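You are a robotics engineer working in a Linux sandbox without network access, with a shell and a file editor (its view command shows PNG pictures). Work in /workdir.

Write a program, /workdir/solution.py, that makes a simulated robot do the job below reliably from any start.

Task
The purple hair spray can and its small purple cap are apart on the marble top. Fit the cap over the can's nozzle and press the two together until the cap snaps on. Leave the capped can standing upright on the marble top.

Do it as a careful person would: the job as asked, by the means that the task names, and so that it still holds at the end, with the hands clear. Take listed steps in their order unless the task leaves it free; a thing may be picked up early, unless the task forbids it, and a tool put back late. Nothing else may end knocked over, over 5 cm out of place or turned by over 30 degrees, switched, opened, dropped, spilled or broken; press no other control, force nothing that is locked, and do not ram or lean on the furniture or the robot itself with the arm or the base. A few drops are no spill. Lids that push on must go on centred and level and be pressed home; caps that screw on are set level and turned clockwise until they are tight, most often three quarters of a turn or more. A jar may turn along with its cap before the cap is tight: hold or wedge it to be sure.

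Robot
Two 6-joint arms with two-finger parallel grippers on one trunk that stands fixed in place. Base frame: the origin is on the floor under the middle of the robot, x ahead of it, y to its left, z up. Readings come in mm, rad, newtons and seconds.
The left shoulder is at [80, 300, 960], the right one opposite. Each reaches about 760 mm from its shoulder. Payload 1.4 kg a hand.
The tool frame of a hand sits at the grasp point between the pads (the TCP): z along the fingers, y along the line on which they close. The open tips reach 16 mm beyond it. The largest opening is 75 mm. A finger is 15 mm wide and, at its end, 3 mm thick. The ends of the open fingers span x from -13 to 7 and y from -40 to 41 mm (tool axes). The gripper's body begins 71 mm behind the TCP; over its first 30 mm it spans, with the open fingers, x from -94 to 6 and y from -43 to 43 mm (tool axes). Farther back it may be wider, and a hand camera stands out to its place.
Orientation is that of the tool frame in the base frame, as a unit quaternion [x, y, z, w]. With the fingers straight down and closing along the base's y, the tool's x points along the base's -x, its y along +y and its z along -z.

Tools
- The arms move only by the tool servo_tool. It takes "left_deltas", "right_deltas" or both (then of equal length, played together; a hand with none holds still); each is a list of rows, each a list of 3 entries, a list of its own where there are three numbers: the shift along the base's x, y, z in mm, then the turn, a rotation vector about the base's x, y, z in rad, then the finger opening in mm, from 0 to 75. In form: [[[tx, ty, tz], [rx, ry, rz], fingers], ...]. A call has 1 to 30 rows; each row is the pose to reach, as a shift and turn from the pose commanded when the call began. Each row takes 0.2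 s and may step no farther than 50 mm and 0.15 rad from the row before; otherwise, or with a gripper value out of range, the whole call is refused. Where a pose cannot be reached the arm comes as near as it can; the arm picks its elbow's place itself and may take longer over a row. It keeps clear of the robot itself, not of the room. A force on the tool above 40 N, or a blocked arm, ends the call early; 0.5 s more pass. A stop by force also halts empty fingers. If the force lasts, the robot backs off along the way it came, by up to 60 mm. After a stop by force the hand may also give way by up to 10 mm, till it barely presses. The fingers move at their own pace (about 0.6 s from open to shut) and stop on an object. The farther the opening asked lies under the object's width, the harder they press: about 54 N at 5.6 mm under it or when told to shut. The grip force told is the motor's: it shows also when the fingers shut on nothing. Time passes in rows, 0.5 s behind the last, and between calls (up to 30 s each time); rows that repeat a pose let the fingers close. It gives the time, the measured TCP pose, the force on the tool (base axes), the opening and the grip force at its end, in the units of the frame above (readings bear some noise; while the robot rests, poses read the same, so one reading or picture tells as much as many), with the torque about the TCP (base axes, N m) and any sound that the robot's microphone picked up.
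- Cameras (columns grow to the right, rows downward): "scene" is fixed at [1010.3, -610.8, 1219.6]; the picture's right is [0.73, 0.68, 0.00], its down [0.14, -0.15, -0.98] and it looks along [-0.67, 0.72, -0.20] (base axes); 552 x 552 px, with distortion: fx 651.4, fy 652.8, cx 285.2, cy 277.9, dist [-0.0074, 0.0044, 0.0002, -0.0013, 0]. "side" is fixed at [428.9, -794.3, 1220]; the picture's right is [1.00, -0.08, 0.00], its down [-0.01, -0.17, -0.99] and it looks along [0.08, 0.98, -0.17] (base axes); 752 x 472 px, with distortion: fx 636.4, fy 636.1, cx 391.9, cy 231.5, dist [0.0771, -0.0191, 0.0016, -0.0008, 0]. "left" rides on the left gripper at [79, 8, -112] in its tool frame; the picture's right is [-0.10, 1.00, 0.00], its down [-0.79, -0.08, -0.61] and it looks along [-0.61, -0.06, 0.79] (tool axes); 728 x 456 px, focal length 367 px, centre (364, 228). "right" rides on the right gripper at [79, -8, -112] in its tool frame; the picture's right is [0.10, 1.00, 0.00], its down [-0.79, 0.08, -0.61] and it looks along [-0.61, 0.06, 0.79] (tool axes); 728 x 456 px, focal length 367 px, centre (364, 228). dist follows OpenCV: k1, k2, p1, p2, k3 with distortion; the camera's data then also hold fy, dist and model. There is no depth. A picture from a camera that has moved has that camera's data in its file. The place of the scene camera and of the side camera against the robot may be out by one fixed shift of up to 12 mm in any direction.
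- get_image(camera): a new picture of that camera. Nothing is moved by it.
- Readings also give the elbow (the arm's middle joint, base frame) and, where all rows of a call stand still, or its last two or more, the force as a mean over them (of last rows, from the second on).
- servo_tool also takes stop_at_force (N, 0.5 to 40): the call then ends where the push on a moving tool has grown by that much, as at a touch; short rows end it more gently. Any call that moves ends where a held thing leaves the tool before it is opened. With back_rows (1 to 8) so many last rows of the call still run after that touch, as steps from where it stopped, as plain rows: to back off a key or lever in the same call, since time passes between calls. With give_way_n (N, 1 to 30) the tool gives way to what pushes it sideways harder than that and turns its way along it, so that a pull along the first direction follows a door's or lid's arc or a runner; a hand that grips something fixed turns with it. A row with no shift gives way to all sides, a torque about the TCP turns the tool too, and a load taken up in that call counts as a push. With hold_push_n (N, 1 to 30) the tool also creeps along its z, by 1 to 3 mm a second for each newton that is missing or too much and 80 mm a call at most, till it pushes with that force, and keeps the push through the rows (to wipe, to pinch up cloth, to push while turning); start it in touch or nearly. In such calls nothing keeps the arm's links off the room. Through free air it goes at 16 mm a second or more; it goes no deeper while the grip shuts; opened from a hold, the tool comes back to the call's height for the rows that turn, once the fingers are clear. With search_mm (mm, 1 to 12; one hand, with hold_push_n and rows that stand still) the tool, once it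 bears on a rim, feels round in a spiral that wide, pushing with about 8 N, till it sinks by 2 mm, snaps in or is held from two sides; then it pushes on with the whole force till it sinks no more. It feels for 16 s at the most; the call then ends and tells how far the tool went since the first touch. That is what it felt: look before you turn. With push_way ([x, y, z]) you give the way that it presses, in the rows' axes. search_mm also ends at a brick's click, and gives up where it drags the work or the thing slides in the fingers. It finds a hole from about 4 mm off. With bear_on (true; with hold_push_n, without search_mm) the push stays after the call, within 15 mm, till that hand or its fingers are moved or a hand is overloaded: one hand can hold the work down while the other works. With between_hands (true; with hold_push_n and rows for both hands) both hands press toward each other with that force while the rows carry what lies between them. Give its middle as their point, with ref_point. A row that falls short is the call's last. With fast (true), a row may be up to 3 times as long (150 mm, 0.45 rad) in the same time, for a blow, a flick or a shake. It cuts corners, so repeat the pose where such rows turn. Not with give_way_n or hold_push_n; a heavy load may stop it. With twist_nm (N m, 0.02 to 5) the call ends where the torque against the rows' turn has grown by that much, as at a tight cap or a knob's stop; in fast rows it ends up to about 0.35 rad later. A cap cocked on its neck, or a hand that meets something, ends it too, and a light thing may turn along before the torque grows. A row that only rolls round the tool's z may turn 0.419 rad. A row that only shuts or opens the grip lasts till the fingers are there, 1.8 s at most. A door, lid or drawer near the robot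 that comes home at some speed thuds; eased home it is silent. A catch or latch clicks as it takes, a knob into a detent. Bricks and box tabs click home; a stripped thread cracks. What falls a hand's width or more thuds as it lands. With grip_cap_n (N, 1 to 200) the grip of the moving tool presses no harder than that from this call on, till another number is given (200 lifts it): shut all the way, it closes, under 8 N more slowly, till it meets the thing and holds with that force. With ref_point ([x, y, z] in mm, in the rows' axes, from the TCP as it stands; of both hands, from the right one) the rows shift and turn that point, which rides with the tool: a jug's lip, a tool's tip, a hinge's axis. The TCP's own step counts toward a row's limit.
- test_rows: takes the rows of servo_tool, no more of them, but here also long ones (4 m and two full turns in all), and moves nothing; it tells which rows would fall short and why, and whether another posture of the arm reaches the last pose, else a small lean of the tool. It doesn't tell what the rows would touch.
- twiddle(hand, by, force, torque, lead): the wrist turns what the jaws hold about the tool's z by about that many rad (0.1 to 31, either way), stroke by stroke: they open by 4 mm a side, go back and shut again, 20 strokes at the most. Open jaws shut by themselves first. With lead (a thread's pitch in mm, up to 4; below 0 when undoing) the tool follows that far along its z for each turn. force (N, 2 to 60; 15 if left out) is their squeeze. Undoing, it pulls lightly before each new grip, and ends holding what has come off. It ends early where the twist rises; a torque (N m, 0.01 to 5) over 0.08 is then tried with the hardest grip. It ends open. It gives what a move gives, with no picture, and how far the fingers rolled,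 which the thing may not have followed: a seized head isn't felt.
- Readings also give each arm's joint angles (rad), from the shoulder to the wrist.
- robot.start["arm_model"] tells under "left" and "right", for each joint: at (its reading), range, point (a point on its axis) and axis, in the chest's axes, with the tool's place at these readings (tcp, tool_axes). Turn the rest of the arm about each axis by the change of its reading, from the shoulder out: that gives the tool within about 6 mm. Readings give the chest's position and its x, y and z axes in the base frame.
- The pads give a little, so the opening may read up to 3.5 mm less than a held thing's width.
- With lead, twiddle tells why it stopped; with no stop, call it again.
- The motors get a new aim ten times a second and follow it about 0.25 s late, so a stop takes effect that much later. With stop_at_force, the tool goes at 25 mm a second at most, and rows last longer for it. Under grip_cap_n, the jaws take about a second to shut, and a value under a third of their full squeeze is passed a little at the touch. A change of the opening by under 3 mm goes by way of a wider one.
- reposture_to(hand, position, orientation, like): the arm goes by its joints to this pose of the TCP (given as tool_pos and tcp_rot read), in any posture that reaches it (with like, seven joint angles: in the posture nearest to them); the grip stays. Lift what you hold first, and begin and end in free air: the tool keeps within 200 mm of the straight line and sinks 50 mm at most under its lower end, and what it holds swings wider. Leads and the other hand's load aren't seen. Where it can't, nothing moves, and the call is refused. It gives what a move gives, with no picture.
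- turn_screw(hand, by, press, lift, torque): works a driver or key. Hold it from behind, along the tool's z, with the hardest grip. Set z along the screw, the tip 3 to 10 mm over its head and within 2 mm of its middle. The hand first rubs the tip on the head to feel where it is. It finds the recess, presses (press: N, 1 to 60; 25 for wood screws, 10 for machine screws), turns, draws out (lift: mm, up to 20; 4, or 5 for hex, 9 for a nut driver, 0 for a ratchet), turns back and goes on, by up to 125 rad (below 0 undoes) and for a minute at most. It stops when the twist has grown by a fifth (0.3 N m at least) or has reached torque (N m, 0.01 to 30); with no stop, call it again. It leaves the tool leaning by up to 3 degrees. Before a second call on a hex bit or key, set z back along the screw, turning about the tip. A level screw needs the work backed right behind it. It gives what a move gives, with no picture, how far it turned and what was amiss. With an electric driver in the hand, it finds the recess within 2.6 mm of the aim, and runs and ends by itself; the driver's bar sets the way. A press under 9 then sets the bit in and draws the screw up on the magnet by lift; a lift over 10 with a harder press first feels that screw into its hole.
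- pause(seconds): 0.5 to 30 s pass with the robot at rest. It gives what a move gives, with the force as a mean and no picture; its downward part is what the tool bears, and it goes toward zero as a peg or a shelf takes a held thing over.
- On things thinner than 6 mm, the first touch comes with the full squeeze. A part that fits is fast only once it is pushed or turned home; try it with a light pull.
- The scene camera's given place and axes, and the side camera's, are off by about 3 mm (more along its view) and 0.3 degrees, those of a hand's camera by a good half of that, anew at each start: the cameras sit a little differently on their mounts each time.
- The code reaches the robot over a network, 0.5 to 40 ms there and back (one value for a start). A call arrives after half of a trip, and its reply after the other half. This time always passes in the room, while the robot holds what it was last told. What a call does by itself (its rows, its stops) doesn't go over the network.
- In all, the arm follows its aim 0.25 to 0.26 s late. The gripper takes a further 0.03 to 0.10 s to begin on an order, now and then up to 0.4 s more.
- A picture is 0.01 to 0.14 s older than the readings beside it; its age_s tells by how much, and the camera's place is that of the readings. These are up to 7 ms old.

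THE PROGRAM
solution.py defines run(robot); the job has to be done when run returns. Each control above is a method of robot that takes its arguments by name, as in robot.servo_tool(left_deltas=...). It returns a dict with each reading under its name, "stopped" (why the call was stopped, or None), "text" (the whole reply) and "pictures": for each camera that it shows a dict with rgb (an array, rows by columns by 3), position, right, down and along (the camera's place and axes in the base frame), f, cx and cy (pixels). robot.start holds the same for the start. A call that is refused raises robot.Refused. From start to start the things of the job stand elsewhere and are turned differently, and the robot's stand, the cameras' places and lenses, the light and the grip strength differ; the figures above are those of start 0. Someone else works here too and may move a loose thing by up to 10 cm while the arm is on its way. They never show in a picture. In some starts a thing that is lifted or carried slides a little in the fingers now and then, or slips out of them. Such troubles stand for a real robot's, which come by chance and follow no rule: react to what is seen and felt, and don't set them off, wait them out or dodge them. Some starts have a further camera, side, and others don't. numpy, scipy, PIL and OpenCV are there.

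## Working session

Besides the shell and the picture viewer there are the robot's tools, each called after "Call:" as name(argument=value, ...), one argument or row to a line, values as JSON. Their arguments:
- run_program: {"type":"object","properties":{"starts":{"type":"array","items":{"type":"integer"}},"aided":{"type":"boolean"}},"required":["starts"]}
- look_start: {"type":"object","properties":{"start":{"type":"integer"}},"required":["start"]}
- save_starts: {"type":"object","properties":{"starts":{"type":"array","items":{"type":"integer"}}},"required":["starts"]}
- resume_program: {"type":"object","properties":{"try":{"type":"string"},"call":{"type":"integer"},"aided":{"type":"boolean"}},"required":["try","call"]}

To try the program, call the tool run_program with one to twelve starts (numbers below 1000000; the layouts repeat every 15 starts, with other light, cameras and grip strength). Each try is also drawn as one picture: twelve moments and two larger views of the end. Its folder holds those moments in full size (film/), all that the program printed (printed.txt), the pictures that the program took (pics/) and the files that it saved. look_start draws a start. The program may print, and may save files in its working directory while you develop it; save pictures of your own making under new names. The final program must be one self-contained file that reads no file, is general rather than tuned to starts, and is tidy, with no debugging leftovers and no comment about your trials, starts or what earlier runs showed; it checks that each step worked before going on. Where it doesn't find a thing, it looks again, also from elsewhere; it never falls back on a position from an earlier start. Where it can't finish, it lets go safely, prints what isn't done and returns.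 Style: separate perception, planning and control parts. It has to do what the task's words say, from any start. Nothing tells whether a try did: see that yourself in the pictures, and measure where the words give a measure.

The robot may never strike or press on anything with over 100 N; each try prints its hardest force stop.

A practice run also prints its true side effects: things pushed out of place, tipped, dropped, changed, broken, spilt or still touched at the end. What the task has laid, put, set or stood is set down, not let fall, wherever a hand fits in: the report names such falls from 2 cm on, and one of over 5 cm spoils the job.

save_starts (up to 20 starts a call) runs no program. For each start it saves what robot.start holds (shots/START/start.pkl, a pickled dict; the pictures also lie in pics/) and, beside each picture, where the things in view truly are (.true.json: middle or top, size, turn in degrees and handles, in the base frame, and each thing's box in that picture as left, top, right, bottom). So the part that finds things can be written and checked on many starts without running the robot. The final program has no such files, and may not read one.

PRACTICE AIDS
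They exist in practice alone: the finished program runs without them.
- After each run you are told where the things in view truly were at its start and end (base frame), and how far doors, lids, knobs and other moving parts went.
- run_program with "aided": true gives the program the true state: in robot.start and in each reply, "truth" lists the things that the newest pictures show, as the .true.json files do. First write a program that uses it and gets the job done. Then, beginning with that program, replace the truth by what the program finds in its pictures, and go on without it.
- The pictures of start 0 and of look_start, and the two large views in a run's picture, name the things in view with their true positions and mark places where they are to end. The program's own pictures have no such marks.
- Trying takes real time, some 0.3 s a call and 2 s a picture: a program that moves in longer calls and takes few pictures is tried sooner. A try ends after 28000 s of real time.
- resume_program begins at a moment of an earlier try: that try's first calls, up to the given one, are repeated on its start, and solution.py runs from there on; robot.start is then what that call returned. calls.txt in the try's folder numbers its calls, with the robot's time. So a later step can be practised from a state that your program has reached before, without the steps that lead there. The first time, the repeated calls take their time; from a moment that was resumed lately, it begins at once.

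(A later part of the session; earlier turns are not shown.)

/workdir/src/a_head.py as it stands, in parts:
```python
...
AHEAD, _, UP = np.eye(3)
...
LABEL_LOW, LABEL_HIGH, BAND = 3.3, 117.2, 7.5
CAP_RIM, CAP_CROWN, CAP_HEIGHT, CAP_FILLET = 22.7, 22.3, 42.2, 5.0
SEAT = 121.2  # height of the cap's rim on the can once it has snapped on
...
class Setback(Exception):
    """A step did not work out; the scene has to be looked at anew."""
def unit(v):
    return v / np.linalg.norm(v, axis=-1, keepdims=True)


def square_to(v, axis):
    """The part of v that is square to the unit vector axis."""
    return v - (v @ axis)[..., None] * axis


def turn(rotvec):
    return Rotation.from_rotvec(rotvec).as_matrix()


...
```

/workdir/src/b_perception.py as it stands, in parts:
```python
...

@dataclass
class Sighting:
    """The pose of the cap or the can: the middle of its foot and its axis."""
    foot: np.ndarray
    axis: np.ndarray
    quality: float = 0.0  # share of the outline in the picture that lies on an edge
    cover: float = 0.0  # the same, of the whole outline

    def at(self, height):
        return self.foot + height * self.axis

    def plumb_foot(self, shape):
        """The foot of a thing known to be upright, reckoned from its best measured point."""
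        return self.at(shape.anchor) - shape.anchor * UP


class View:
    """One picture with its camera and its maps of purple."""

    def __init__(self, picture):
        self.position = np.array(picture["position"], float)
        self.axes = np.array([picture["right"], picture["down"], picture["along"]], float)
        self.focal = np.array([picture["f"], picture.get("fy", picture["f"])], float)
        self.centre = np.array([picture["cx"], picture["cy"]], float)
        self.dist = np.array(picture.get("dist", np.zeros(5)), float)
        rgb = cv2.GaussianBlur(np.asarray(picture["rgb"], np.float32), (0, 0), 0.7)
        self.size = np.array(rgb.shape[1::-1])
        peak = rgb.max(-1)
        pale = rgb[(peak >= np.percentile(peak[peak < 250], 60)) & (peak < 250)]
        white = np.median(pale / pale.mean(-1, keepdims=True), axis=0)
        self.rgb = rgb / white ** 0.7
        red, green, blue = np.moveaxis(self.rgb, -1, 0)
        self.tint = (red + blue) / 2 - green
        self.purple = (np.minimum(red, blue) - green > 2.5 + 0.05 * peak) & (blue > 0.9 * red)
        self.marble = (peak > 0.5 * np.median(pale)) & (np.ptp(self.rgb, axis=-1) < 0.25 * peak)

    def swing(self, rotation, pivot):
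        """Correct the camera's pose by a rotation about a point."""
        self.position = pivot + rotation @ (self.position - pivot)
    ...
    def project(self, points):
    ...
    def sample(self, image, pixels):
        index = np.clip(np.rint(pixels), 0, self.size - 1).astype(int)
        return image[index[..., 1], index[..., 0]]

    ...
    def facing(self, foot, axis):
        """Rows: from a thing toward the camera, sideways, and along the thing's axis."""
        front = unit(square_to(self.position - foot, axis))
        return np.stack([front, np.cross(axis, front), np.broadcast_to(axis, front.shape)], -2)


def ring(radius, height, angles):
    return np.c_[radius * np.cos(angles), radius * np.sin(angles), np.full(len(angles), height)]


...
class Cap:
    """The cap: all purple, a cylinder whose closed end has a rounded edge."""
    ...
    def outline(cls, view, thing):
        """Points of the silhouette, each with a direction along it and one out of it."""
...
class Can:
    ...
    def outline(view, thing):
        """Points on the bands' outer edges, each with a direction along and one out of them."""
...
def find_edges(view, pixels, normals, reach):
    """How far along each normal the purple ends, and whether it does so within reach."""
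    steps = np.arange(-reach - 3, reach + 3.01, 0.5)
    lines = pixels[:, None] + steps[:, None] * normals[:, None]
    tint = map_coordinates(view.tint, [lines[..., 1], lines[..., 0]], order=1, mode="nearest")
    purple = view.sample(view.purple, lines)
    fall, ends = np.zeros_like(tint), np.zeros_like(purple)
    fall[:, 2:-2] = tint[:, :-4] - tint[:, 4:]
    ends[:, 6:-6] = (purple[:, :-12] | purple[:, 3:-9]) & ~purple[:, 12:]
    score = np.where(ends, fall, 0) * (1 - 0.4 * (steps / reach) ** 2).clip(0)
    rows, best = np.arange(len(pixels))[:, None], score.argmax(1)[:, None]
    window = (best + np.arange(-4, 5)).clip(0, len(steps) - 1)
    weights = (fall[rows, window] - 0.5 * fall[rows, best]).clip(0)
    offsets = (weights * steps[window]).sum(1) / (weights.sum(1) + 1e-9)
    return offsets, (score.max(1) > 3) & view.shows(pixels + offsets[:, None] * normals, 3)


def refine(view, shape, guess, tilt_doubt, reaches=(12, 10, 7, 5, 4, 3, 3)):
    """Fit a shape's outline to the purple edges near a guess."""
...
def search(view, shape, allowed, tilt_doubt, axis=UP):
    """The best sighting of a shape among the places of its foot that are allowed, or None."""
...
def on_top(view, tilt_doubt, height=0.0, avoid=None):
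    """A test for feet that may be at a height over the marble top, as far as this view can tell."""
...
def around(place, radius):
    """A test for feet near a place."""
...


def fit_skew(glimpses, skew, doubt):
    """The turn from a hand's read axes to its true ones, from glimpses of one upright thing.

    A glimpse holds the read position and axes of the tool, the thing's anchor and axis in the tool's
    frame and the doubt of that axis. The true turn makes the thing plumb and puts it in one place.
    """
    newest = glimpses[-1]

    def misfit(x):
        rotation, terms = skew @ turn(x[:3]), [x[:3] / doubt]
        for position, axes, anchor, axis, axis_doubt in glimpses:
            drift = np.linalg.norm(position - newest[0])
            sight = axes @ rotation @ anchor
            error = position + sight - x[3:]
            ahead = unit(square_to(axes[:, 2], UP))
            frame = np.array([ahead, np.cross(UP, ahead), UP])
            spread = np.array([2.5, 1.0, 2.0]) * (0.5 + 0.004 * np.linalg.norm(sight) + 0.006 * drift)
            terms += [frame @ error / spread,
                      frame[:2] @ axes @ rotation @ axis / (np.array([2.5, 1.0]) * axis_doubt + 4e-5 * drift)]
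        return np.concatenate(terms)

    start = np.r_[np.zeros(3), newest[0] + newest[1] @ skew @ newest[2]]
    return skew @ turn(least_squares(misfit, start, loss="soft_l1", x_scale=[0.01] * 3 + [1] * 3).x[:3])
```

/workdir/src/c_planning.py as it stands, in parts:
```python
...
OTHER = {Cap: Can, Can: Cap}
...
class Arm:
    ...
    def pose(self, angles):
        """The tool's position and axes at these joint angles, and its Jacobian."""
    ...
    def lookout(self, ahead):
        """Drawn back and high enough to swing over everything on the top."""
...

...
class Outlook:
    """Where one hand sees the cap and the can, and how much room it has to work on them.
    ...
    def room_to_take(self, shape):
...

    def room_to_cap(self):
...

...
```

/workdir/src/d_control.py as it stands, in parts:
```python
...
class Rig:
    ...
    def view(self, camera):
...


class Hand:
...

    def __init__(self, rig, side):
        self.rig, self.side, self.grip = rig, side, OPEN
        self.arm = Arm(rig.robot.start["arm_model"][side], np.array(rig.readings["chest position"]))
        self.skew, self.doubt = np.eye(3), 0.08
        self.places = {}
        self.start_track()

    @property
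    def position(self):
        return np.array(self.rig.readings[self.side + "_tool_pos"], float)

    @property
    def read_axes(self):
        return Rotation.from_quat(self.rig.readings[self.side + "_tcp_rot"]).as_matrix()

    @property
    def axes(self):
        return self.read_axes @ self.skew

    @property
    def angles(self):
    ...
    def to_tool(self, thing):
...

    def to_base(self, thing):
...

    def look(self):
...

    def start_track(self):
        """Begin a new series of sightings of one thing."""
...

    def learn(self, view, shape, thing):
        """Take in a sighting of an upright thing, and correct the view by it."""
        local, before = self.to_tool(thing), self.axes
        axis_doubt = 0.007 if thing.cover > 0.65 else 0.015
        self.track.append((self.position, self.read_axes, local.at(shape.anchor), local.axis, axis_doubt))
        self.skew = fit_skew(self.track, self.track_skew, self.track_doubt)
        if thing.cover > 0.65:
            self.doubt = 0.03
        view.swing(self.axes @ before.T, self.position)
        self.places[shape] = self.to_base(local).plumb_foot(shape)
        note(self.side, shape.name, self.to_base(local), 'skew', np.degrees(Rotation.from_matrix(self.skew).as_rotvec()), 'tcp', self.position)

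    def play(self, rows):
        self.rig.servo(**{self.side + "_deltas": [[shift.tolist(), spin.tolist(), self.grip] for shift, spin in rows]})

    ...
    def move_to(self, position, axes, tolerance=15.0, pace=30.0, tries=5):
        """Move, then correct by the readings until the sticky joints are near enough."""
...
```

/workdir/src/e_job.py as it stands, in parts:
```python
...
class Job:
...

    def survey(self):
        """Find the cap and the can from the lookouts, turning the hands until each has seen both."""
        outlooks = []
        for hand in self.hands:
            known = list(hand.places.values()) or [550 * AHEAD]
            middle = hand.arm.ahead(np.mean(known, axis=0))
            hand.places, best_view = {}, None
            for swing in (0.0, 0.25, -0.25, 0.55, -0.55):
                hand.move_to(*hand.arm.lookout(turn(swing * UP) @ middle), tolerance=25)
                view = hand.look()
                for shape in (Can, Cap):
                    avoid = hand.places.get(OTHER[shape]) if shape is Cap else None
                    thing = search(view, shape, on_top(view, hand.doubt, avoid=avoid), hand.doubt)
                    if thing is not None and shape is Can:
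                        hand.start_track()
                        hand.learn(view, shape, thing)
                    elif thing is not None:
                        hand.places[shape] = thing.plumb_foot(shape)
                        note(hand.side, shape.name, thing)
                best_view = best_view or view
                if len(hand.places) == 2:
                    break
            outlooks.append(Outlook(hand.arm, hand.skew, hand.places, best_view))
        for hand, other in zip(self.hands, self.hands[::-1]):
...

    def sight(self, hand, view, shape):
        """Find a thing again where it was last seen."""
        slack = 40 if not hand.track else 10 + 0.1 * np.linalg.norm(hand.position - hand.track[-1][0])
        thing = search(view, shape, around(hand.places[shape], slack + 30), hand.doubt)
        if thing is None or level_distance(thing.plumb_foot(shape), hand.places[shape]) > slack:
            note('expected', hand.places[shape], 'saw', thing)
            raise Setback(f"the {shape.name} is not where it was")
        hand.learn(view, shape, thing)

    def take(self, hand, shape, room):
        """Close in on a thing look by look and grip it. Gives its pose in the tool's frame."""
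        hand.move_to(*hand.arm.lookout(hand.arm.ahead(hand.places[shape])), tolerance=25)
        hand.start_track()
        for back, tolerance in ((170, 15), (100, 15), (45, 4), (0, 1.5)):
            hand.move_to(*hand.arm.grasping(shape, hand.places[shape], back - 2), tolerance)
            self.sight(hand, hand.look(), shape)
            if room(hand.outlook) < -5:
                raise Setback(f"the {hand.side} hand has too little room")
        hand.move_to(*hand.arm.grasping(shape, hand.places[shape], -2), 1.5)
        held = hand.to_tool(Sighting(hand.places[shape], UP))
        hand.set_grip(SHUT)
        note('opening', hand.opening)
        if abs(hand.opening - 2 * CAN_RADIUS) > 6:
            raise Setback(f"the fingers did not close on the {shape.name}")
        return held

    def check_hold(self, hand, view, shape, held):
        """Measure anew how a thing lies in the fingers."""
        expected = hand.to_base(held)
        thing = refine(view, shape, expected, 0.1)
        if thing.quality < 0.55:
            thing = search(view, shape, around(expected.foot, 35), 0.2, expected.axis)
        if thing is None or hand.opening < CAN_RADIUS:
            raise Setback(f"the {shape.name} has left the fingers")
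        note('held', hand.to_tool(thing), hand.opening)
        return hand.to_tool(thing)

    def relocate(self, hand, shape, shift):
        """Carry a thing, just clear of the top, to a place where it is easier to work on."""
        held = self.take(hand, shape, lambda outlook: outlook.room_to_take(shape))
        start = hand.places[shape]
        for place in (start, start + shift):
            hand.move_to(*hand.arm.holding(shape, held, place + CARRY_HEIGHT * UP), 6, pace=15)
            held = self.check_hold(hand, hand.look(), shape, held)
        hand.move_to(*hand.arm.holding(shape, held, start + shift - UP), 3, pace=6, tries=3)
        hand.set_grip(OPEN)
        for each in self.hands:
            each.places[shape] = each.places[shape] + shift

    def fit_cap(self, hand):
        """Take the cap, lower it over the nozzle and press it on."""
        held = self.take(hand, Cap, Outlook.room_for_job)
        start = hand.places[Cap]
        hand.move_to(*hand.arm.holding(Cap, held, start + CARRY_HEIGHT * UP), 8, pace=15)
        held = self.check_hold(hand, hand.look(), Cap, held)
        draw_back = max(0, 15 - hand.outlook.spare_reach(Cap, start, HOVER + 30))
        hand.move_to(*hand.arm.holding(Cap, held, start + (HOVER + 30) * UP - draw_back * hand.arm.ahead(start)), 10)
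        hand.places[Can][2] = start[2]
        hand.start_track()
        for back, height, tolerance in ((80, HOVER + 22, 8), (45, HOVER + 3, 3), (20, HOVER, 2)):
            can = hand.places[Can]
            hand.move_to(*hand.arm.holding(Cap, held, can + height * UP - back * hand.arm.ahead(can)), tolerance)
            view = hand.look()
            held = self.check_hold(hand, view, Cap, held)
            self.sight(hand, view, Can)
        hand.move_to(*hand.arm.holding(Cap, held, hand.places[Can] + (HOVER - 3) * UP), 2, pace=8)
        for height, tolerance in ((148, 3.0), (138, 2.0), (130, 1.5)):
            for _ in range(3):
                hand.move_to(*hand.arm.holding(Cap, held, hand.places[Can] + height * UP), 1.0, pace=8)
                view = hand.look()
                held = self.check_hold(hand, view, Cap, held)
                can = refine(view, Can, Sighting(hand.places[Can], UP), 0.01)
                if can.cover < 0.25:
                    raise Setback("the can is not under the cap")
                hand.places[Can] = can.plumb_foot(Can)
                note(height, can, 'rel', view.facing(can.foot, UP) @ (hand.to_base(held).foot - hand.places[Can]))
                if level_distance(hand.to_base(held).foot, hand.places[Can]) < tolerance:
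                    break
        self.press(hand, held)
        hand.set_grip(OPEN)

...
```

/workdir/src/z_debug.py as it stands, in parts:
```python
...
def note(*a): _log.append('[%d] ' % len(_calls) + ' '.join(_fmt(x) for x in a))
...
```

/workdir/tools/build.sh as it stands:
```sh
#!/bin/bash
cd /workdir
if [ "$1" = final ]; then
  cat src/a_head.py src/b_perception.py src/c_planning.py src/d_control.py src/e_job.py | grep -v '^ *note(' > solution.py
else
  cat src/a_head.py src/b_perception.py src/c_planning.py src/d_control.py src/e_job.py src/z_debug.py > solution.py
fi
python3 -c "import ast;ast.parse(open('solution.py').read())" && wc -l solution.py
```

View /workdir/view/m.png

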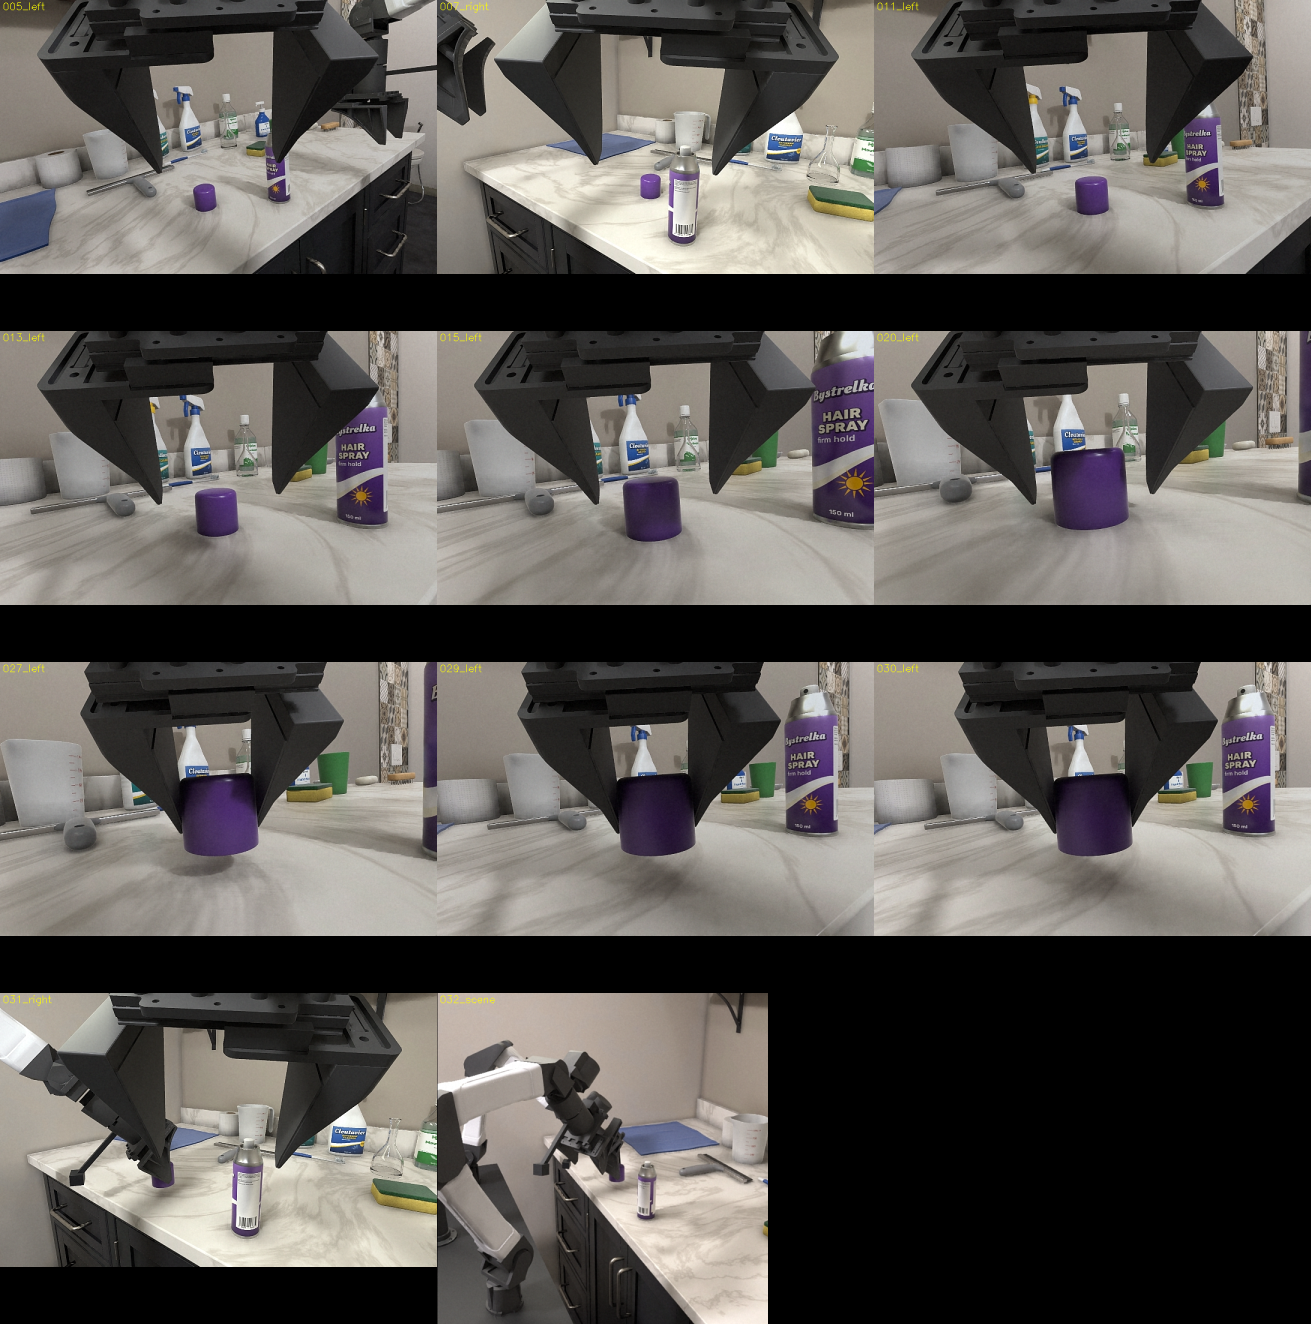

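```bash
cd /workdir && cat runs/008_start8/pics/029_left.json | head -30; cat > tools/lib.py <<'E'
import json, cv2, numpy as np, sys, types
def load(parts=('a_head','b_perception','c_planning')):
    g={'note':lambda *a:None,'__name__':'sol'}
    m=types.ModuleType('sol'); sys.modules['sol']=m; m.note=lambda *a:None
    exec(''.join(open('/workdir/src/%s.py'%p).read() for p in parts),m.__dict__)
    return m
def pic(path):
    j=json.load(open(path[:-4]+'.json')); j=dict(j)
    j['rgb']=cv2.imread(path)[...,::-1].copy()
    return j
np.set_printoptions(precision=1,suppress=True,linewidth=220)
E
python3 - <<'E'
import sys; sys.path.insert(0,'/workdir/tools')
from lib import *
S=load()
p=pic('/workdir/runs/008_start8/pics/029_left.png'); print({k:v for k,v in p.items() if k!='rgb'})
im=p['rgb'][::-1,::-1]
for y in range(180,330,8): print(y,[tuple(int(v) for v in im[y,x]) for x in (296,303,308,314,365,416,422,427,434)])
c=im[170:340,280:450]
g=(255*(c/255.)**0.5).astype(np.uint8)
cv2.imwrite('/workdir/view/m.png',cv2.resize(np.hstack([c,g])[...,::-1],None,fx=4,fy=4,interpolation=cv2.INTER_NEAREST))
E
```

```text
{"position": [339.3, 167.1, 925.4], "right": [0.514, 0.8575, 0.0238], "down": [0.033, -0.0475, 0.9983], "along": [0.8572, -0.5122, -0.0527], "f": 367.1, "cx": 364.0, "cy": 228.0, "age_s": 0.049}{'position': [339.3, 167.1, 925.4], 'right': [0.514, 0.8575, 0.0238], 'down': [0.033, -0.0475, 0.9983], 'along': [0.8572, -0.5122, -0.0527], 'f': 367.1, 'cx': 364.0, 'cy': 228.0, 'age_s': 0.049}
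180 [(32, 28, 29), (133, 124, 115), (131, 121, 114), (116, 105, 95), (212, 209, 203), (184, 181, 174), (32, 31, 30), (28, 28, 28), (26, 24, 24)]
188 [(42, 37, 37), (126, 118, 110), (128, 120, 111), (98, 89, 80), (16, 17, 32), (15, 11, 12), (24, 23, 21), (21, 19, 18), (27, 24, 24)]
196 [(28, 25, 26), (11, 10, 6), (19, 16, 15), (5, 0, 7), (23, 13, 31), (8, 7, 14), (5, 4, 6), (19, 16, 16), (23, 19, 23)]
204 [(17, 18, 16), (1, 0, 3), (7, 2, 10), (9, 1, 11), (30, 20, 41), (8, 5, 13), (4, 5, 8), (14, 13, 16), (21, 20, 20)]
212 [(17, 14, 17), (4, 1, 6), (5, 1, 8), (14, 7, 20), (38, 26, 48), (11, 5, 16), (2, 3, 6), (13, 12, 15), (11, 10, 13)]
220 [(15, 10, 16), (5, 1, 8), (7, 3, 11), (19, 11, 26), (39, 25, 51), (15, 8, 22), (3, 1, 5), (5, 5, 8), (9, 7, 9)]
228 [(9, 10, 12), (6, 6, 8), (14, 7, 15), (25, 16, 32), (41, 26, 50), (21, 12, 28), (8, 4, 13), (6, 4, 9), (9, 7, 11)]
236 [(7, 6, 11), (8, 4, 10), (20, 13, 24), (33, 23, 39), (42, 25, 54), (26, 16, 34), (15, 11, 20), (1, 0, 4), (8, 8, 11)]
244 [(2, 1, 4), (11, 6, 12), (25, 18, 33), (38, 27, 44), (36, 21, 54), (35, 24, 44), (27, 21, 34), (24, 23, 25), (30, 28, 27)]
252 [(26, 25, 26), (19, 15, 24), (31, 20, 38), (41, 32, 51), (43, 26, 59), (35, 26, 48), (40, 30, 45), (68, 62, 73), (9, 6, 7)]
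260 [(16, 16, 16), (39, 34, 45), (39, 29, 46), (48, 35, 57), (43, 24, 59), (41, 29, 55), (41, 31, 51), (76, 69, 77), (28, 26, 26)]
268 [(26, 25, 23), (56, 52, 57), (46, 34, 54), (53, 41, 63), (41, 23, 56), (40, 26, 48), (55, 42, 59), (71, 63, 69), (20, 18, 13)]
276 [(31, 30, 28), (20, 14, 17), (58, 49, 68), (58, 47, 67), (47, 29, 63), (43, 29, 54), (53, 43, 62), (83, 75, 84), (197, 194, 188)]
284 [(194, 193, 182), (3, 0, 0), (67, 55, 74), (55, 42, 60), (39, 22, 54), (45, 30, 53), (58, 46, 65), (84, 75, 85), (191, 190, 181)]
292 [(180, 176, 171), (178, 174, 168), (70, 62, 75), (60, 48, 67), (44, 28, 57), (45, 32, 56), (56, 44, 65), (81, 70, 80), (186, 182, 177)]
300 [(171, 167, 159), (155, 152, 145), (76, 64, 80), (60, 46, 67), (47, 31, 59), (47, 35, 55), (60, 51, 68), (81, 73, 84), (180, 174, 167)]
308 [(133, 130, 121), (133, 129, 121), (79, 65, 81), (61, 48, 69), (48, 33, 61), (48, 37, 54), (51, 42, 56), (164, 159, 153), (173, 166, 158)]
316 [(134, 128, 124), (133, 128, 120), (126, 120, 114), (51, 42, 50), (50, 36, 62), (155, 150, 142), (162, 156, 150), (160, 155, 147), (165, 158, 150)]
324 [(133, 130, 123), (130, 125, 117), (121, 115, 107), (115, 110, 100), (156, 150, 149), (158, 155, 146), (154, 151, 143), (160, 154, 144), (156, 149, 141)]
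```

View /workdir/view/m.png

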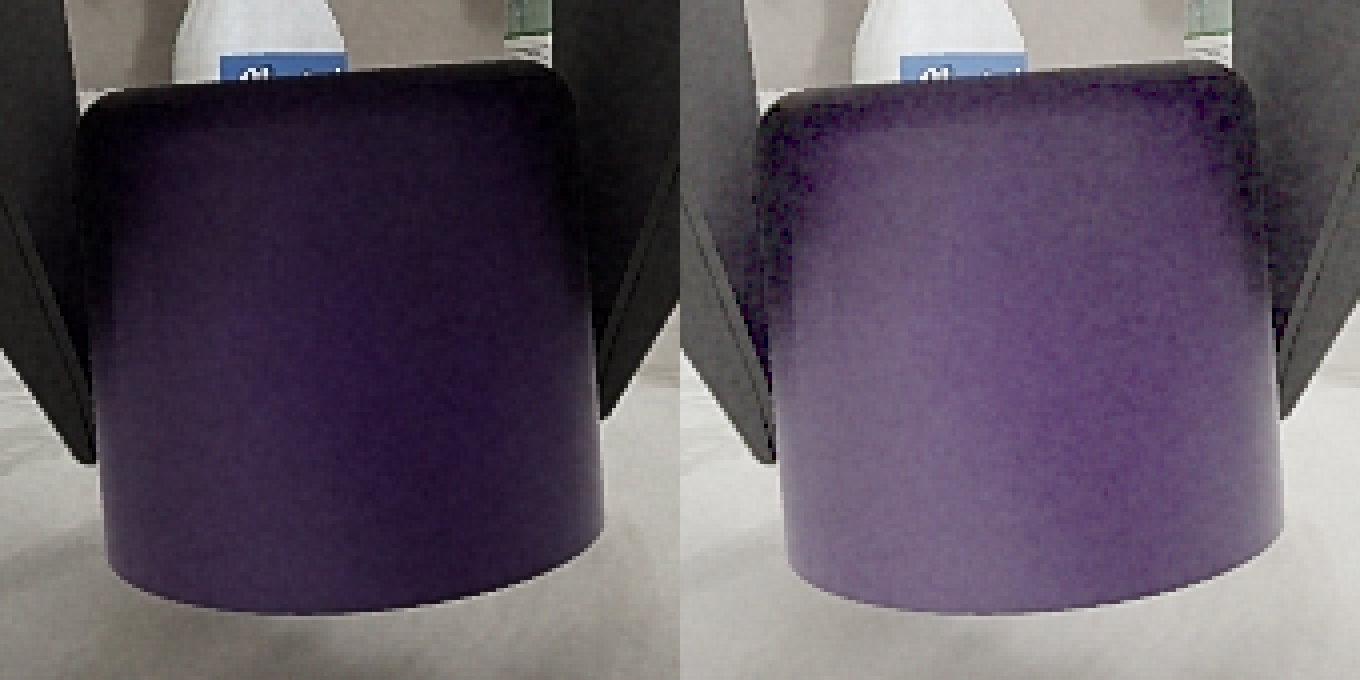

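```bash
cd /workdir && cp src/b_perception.py exp/b_old.py && cat > tools/t12.py <<'E'
import sys,glob,os; sys.path.insert(0,'/workdir/tools')
from lib import *
import pickle
S=load()
from scipy.spatial.transform import Rotation as R
def hand_pics(run):
    """(path, side, readings before) for each picture the program took"""
    calls=pickle.load(open(run+'/calls.pkl','rb')); pics=sorted(glob.glob(run+'/pics/*.png')); pics=[p for p in pics if not os.path.basename(p).startswith('000')]
    out=[];last=None;k=0
    for n,a,r in calls:
        if n=='get_image': out.append((pics[k],a['camera'],last)); k+=1
        else: last=r
    return out
if __name__=='__main__':
  for run in sys.argv[1:]:
    for path,side,r in hand_pics(run):
        if side not in('left','right') or not 40<r[side+'_opening']<52: continue
        v=S.View(pic(path)); p=np.array(r[side+'_tool_pos']); A=R.from_quat(r[side+'_tcp_rot']).as_matrix()
        g=S.Sighting(p+A@np.array([20,0,15.5]),A@np.array([-.743,0,-.669]))
        t=S.refine(v,S.Cap,g,0.1)
        if t.quality>0.2:
            a=t.axis@A
            print(path[-28:],(t.foot-p)@A,'pitch %.1f roll %.1f q %.2f'%(np.degrees(np.arctan2(-a[0],-a[2])),np.degrees(a[1]),t.quality))
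E
python3 tools/t12.py runs/008_start{8,6,0,1} > /tmp/old.txt
python3 - <<'E'
p='/workdir/src/b_perception.py'; s=open(p).read()
s=s.replace("""        self.tint = (red + blue) / 2 - green
""","""        self.tint = (red + blue) / 2 - 1.08 * green
""")
s=s.replace("""        self.marble =""","""        near_purple = cv2.blur(self.purple.astype(np.float32), (25, 25)) > 0.1
        self.body = self.purple | (near_purple & (peak < 0.14 * np.median(pale)))  # purple is black in deep shade
        self.marble =""")
s=s.replace("""    purple = view.sample(view.purple, lines)
    fall, ends = np.zeros_like(tint), np.zeros_like(purple)""","""    body = view.sample(view.body, lines)
    fall, ends = np.zeros_like(tint), np.zeros_like(body)""")
s=s.replace("ends[:, 6:-6] = (purple[:, :-12] | purple[:, 3:-9]) & ~purple[:, 12:]","ends[:, 6:-6] = (body[:, :-12] | body[:, 3:-9]) & ~view.sample(view.purple, lines[:, 12:])")
open(p,'w').write(s)
E
python3 tools/t12.py runs/008_start{8,6,0,1} > /tmp/new.txt; paste /tmp/old.txt <(cut -c30- /tmp/new.txt); wc -l /tmp/old.txt /tmp/new.txt
```

```text
008_start8/pics/027_left.png [18.3 -0.4 15.4] pitch 48.0 roll -0.6 q 0.55	[18.3 -1.  14.3] pitch 46.7 roll 0.3 q 0.69
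008_start8/pics/029_left.png [18.  -0.5 14.9] pitch 48.0 roll -0.4 q 0.49	[18.  -0.9 14.2] pitch 46.7 roll 0.2 q 0.76
008_start8/pics/030_left.png [18.4 -0.8 14.5] pitch 48.1 roll 0.3 q 0.54	[18.2 -0.8 14.2] pitch 47.0 roll 0.2 q 0.73
08_start6/pics/023_right.png [18.1  5.3 33.6] pitch 59.4 roll 0.7 q 0.25	[22.8  2.6 26.8] pitch 64.4 roll 1.4 q 0.24
08_start6/pics/026_right.png [19.4  4.3 32.4] pitch 61.5 roll 1.1 q 0.24	[18.8  1.2 14.3] pitch 46.9 roll -0.1 q 0.86
008_start6/pics/052_left.png [18.7  1.5 14.8] pitch 47.1 roll -0.6 q 0.66	[18.8  0.8 14.4] pitch 46.9 roll -0.1 q 0.77
008_start6/pics/056_left.png [19.   0.9 15.2] pitch 48.6 roll -0.2 q 0.62	[18.5  0.4 14.5] pitch 46.9 roll 0.2 q 0.78
008_start6/pics/059_left.png [18.4  0.9 15.4] pitch 47.9 roll -0.2 q 0.67	[18.7  0.7 14.5] pitch 46.8 roll -0.0 q 0.80
008_start6/pics/064_left.png [18.8  0.6 15.4] pitch 47.9 roll -0.1 q 0.71	[18.7  0.9 14.1] pitch 46.4 roll -0.2 q 0.82
008_start6/pics/071_left.png [18.8  0.8 14.9] pitch 47.6 roll -0.3 q 0.68	[18.5  0.7 14.5] pitch 46.6 roll 0.0 q 0.79
008_start6/pics/074_left.png [18.5  0.5 15.4] pitch 47.6 roll -0.0 q 0.66	[19.2  1.2 13.9] pitch 47.6 roll -0.1 q 0.83
008_start6/pics/076_left.png [18.5  0.9 15.4] pitch 47.3 roll 0.3 q 0.62	[18.8  0.9 14.4] pitch 47.3 roll 0.0 q 0.82
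008_start6/pics/090_left.png [18.9  0.6 15.4] pitch 48.7 roll -0.1 q 0.65	[19.4  0.7 16. ] pitch 48.5 roll 0.2 q 0.81
008_start0/pics/025_left.png [19.6  0.7 16.1] pitch 49.1 roll 0.1 q 0.76	[19.   0.8 16.1] pitch 48.0 roll 0.6 q 0.76
008_start0/pics/027_left.png [18.9  1.1 17.2] pitch 48.7 roll 0.1 q 0.63	[18.1  1.1 13. ] pitch 47.0 roll 0.9 q 0.76
08_start0/pics/053_right.png [18.   1.5 13.8] pitch 47.6 roll 0.7 q 0.57	[18.1  1.  13.1] pitch 47.4 roll 0.8 q 0.75
08_start0/pics/057_right.png [17.8  1.3 13.9] pitch 47.5 roll 0.3 q 0.70	[18.7  1.  13.2] pitch 47.5 roll 1.0 q 0.78
08_start0/pics/060_right.png [18.4  1.2 13.9] pitch 47.6 roll 0.6 q 0.71	[18.7  1.  13.4] pitch 47.4 roll 1.0 q 0.76
08_start0/pics/064_right.png [18.5  1.3 14.1] pitch 47.5 roll 0.6 q 0.70	[18.6  0.9 13.1] pitch 47.4 roll 1.1 q 0.82
08_start0/pics/073_right.png [18.3  1.1 13.7] pitch 47.4 roll 0.7 q 0.73	[18.6  1.1 13.3] pitch 47.2 roll 1.1 q 0.81
08_start0/pics/077_right.png [18.4  1.4 14. ] pitch 47.5 roll 0.5 q 0.74	[18.7  1.1 12.8] pitch 47.3 roll 0.9 q 0.82
08_start0/pics/080_right.png [18.6  1.3 13.4] pitch 47.7 roll 0.7 q 0.73	[18.7  1.2 13.1] pitch 47.8 roll 0.9 q 0.78
08_start0/pics/094_right.png [18.8  1.2 13.7] pitch 48.6 roll 0.5 q 0.71	[19.3 -1.6 12.9] pitch 47.3 roll 0.1 q 0.78
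08_start1/pics/022_right.png [19.3 -1.8 14.3] pitch 48.7 roll 0.5 q 0.60	[19.  -1.6 13.8] pitch 47.7 roll -0.1 q 0.77
08_start1/pics/026_right.png [18.9 -1.3 14.7] pitch 48.4 roll -0.4 q 0.75	[18.9 -1.4 13.4] pitch 47.0 roll -0.1 q 0.73
08_start1/pics/029_right.png [18.6 -1.1 14.2] pitch 46.9 roll -0.6 q 0.65	[18.8 -1.4 13.6] pitch 46.9 roll -0.2 q 0.71
08_start1/pics/032_right.png [19.4 -1.2 13.1] pitch 48.3 roll -0.5 q 0.68	[19.  -1.3 13.4] pitch 46.7 roll 0.0 q 0.69
08_start1/pics/040_right.png [18.9 -1.2 13.8] pitch 46.9 roll -0.1 q 0.63	[19.  -1.4 13.6] pitch 47.2 roll -0.2 q 0.79
08_start1/pics/042_right.png [18.8 -1.3 14.2] pitch 47.4 roll -0.6 q 0.71	[19.1 -1.6 13.6] pitch 47.0 roll -0.1 q 0.76
08_start1/pics/047_right.png [19.  -1.4 14.3] pitch 47.5 roll -0.4 q 0.68	[19.5 -1.3 14. ] pitch 47.5 roll 0.1 q 0.76
08_start1/pics/063_right.png [19.5 -1.2 14.6] pitch 48.4 roll -0.2 q 0.67	
  31 /tmp/old.txt
  30 /tmp/new.txt
  61 total
```

```bash
cd /workdir && cat > tools/t13.py <<'E'
import sys,glob,os; sys.path.insert(0,'/workdir/tools')
from lib import *
import t12; S=t12.S
from scipy.spatial.transform import Rotation as R
from scipy.optimize import minimize
data=[]
for run in sys.argv[1:]:
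    for path,side,r in t12.hand_pics(run):
        if side not in('left','right'): continue
        v=S.View(pic(path)); p=np.array(r[side+'_tool_pos']); A=R.from_quat(r[side+'_tcp_rot']).as_matrix()
        if 40<r[side+'_opening']<52:
            t=S.refine(v,S.Cap,S.Sighting(p+A@np.array([20,0,15.5]),A@np.array([-.743,0,-.669])),0.1); kind='held'
        elif p[2]<950: t=S.search(v,S.Cap,S.around(p,130),0.08); kind='free'
        else: continue
        if t is not None and t.quality>0.65: data.append((v,t,kind,path))
print(len(data))
def hull(crown,H,F,rim=22.7):
    return np.vstack([S.ring(rim,0.,S.ROUND)]+[S.ring(crown-F*(1-np.cos(a)),H-F*(1-np.sin(a)),S.ROUND) for a in np.linspace(0,np.pi/2,6)])
def resid(v,t):
    pts,al,out=S.Cap.outline(v,t); px=v.project(pts); tg=v.project(pts+0.01*al)-px; n=S.unit(tg[:,::-1]*[1,-1]+1e-12)
    n*=np.sign(((v.project(pts+1e-3*out)-px)*n).sum(1))[:,None]
    o,f=S.find_edges(v,px,n,3); loc=(pts-t.foot)@v.facing(t.foot,t.axis).T
    return o,f,loc
def cost(x,kinds,show=False):
    S.Cap.hull=hull(*x); c=0; L=[]; pit=[]
    for v,t,k,_ in data:
        if k not in kinds: continue
        t2=S.refine(v,S.Cap,t,0.1,(3,3)); o,f,loc=resid(v,t2); c+=np.log1p((o[f]/0.4)**2).sum()+(~f).sum()*2; L.append(np.c_[loc[f],o[f]])
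        pit.append(np.degrees(v.facing(t.foot,t.axis)[0]@t2.axis))
    if show:
        L=np.vstack(L)
        print('pitch change',np.mean(pit))
        for lo,hi in((-1,0.01),(0.01,8),(8,16),(16,26),(26,37),(37,41),(41,50)):
            m=(L[:,2]>lo)&(L[:,2]<=hi)
            print(lo,hi,m.sum(),'%.2f'%np.median(L[m,3]), [round(float(np.median(L[m&(abs(L[:,1])>a)&(abs(L[:,1])<=a+6),3])),2) for a in (0,6,12,18) if (m&(abs(L[:,1])>a)&(abs(L[:,1])<=a+6)).sum()>5])
    return c
for kinds in (['held'],['free']):
    print(kinds,cost([22.3,42.2,5],kinds,True))
    r=minimize(cost,[22.3,42.2,5],args=(kinds,),method='Nelder-Mead',options=dict(maxfev=60,initial_simplex=np.array([22.3,42.2,5])+np.vstack([np.zeros(3),np.diag([.3,.4,1])])))
    print(np.round(r.x,2).tolist(),cost(r.x,kinds,True))
E
time python3 tools/t13.py runs/008_start{8,6,0,1} runs/007_start9
```

```text
63
pitch change 0.0255792448650225
-1 0.01 1609 -0.10 [-0.09, -0.11, -0.13, 0.01]
0.01 8 506 0.48 [0.48]
8 16 550 0.38 [0.38]
16 26 493 0.39 [0.39]
26 37 349 0.06 [0.06]
37 41 247 0.11 [0.11]
41 50 1349 -0.18 [-0.23, -0.21, -0.11, -0.02]
['held'] 4983.694539863692
pitch change 0.3285030148273469
-1 0.01 1612 0.00 [0.04, 0.01, -0.03, -0.04]
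0.01 8 525 0.02 [0.02]
8 16 546 0.04 [0.04]
16 26 511 0.13 [0.13]
26 37 329 -0.29 [-0.29]
37 41 300 -0.06 [-0.06]
41 50 1279 0.02 [-0.0, 0.02, 0.06, -0.07]
[22.18, 41.54, 4.7] 3966.3306062578495
pitch change 0.15115487000505923
-1 0.01 516 -0.07 [-0.02, -0.06, -0.07, -0.1]
0.01 8 161 -0.00 [-0.0]
8 16 163 0.17 [0.17]
16 26 209 0.21 [0.21]
26 37 214 0.11 [0.11]
37 41 110 0.07 [0.07]
41 50 407 -0.11 [-0.1, -0.19, -0.09, -0.07]
['free'] 766.0024531916649
pitch change 0.704940272026641
-1 0.01 520 -0.00 [-0.0, -0.02, 0.03, -0.0]
0.01 8 163 -0.07 [-0.07]
8 16 157 0.05 [0.05]
16 26 210 0.10 [0.1]
26 37 215 0.01 [0.01]
37 41 129 -0.07 [-0.07]
41 50 383 0.03 [0.01, 0.01, 0.09, -0.04]
[22.24, 41.56, 4.44] 516.500141500493
real	0m25.200s
user	0m24.422s
sys	0m0.897s
```

```bash
cd /workdir && python3 - <<'E'
p='src/a_head.py'; s=open(p).read()
s=s.replace("22.7, 22.3, 42.2, 5.0","22.7, 22.2, 41.6, 4.6")
open(p,'w').write(s)

p='src/b_perception.py'; s=open(p).read()
i=s.index("def fit_skew(")
s=s[:i]+'''@dataclass
class Glimpse:
    """A sighting of an upright thing in a tool's frame, with that tool's read pose."""
    position: np.ndarray
    read_axes: np.ndarray
    thing: Sighting
    anchor: float

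    def place(self, skew):
        return self.position + self.read_axes @ skew @ self.thing.at(self.anchor) - self.anchor * UP


def fit_skew(glimpses, skew, doubt):
    """The turn from a hand's read axes to its true ones, from glimpses of one upright thing.

    The true turn makes the thing plumb and puts it in one place; older glimpses count for less.
    """
    newest = glimpses[-1]

    def misfit(x):
        rotation = skew @ turn(x[:3])
        terms = [newest.read_axes @ skew @ x[:3] / [doubt, doubt, 0.06]]
        for glimpse in glimpses:
            drift = np.linalg.norm(glimpse.position - newest.position)
            ahead = unit(square_to(glimpse.read_axes[:, 2], UP))
            frame = np.array([ahead, np.cross(UP, ahead), UP])
            spread = 0.5 + 0.004 * np.linalg.norm(glimpse.thing.at(glimpse.anchor)) + 0.006 * drift
            sway = 0.007 if glimpse.thing.cover > 0.65 else 0.015
            lean = frame[:2] @ glimpse.read_axes @ rotation @ glimpse.thing.axis
            terms += [frame @ (glimpse.place(rotation) - x[3:]) / (np.array([2.5, 1.0, 2.0]) * spread),
                      lean / (np.array([2.5, 1.0]) * sway + 4e-5 * drift)]
        return np.concatenate(terms)

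    start = np.r_[np.zeros(3), newest.place(skew)]
    return skew @ turn(least_squares(misfit, start, loss="soft_l1", x_scale=[0.01] * 3 + [1] * 3).x[:3])


'''
open(p,'w').write(s)

p='src/d_control.py'; s=open(p).read()
s=s.replace("        self.places = {}\n","        self.glimpses = {}\n")
s=s.replace('''    @property
    def outlook(self):''','''    @property
    def places(self):
        return {shape: glimpse.place(self.skew) for shape, glimpse in self.glimpses.items()}

    @property
    def outlook(self):''')
i=s.index("    def learn("); j=s.index("    def play(")
s=s[:i]+'''    def remember(self, shape, thing):
        self.glimpses[shape] = Glimpse(self.position, self.read_axes, self.to_tool(thing), shape.anchor)

    def learn(self, view, shape, thing):
        """Remember a sighting of an upright thing, and correct the hand's axes and the view by it."""
        before = self.axes
        self.remember(shape, thing)
        self.track.append(self.glimpses[shape])
        self.skew = fit_skew(self.track, self.track_skew, self.track_doubt)
        if thing.cover > 0.65:
            self.doubt = 0.03
        view.swing(self.axes @ before.T, self.position)
        note(self.side, shape.name, self.to_base(self.track[-1].thing), 'skew', np.degrees(self.read_axes @ Rotation.from_matrix(self.skew).as_rotvec()), 'tcp', self.position)

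'''+s[j:]
open(p,'w').write(s)

p='src/e_job.py'; s=open(p).read()
i=s.index("    def survey("); j=s.index("    def sight(")
s=s[:i]+'''    def scan(self, hand, ahead):
        """Look from the hand's lookout for what it has not yet seen clearly."""
        hand.move_to(*hand.arm.lookout(ahead), tolerance=25)
        view = hand.look()
        for shape in (Can, Cap):
            if shape not in hand.glimpses:
                thing = search(view, shape, on_top(view, hand.doubt, avoid=hand.places.get(OTHER[shape])), hand.doubt)
                note(hand.side, 'scan', shape.name, thing)
                if thing is not None and thing.cover > 0.8:
                    if shape is Can:
                        hand.start_track()
                        hand.learn(view, shape, thing)
                    else:
                        hand.remember(shape, thing)
        return view

    def survey(self):
        """Find the cap and the can from the lookouts, turning the hands until each has seen both."""
        middles = [hand.arm.ahead(np.mean(list(hand.places.values()) or [550 * AHEAD], axis=0)) for hand in self.hands]
        views = [None, None]
        for hand in self.hands:
            hand.glimpses = {}
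        for swing in (0.0, 0.2, -0.2, 0.5, -0.5):
            if abs(swing) > 0.3 and len({shape for hand in self.hands for shape in hand.glimpses}) == 2:
                break
            for index, hand in enumerate(self.hands):
                if len(hand.glimpses) < 2:
                    views[index] = self.scan(hand, turn(swing * UP) @ middles[index])
        for hand, other in zip(self.hands, self.hands[::-1]):
            for shape in {Can, Cap} - set(hand.glimpses):
                if shape not in other.glimpses:
                    raise Setback(f"the {shape.name} is not to be seen standing on the top")
                both = OTHER[shape] in hand.glimpses and OTHER[shape] in other.glimpses
                offset = hand.places[OTHER[shape]] - other.places[OTHER[shape]] if both else 0
                hand.remember(shape, Sighting(other.places[shape] + offset, UP))
        outlooks = [Outlook(hand.arm, hand.skew, hand.places, view) for hand, view in zip(self.hands, views)]
        note('rooms', [np.array([o.room_to_take(Cap), o.room_to_take(Can), o.room_to_cap()]) for o in outlooks])
        return outlooks

'''+s[j:]
s=s.replace("hand.track[-1][0])","hand.track[-1].position)")
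s=s.replace("""        for each in self.hands:
            each.places[shape] = each.places[shape] + shift
""","""        for each in self.hands:
            each.remember(shape, Sighting(each.places[shape] + shift, UP))
""")
s=s.replace("        hand.places[Can][2] = start[2]\n","        hand.remember(Can, Sighting(np.r_[hand.places[Can][:2], start[2]], UP))\n")
s=s.replace("                hand.places[Can] = can.plumb_foot(Can)\n","                hand.remember(Can, can)\n")
s=s.replace("        if thing.quality < 0.55:\n","        if thing.quality < 0.5:\n")
s=s.replace("""            self.sight(hand, hand.look(), shape)
            if room""","""            view = hand.look()
            self.sight(hand, view, shape)
            other = search(view, OTHER[shape], on_top(view, hand.doubt, avoid=hand.places[shape]), hand.doubt)
            note('   other', other, hand.places[OTHER[shape]])
            if other is not None and other.quality > 0.8:
                hand.remember(OTHER[shape], other)
            if room""")
open(p,'w').write(s)
E
tools/build.sh
```

```text
850 solution.py
```

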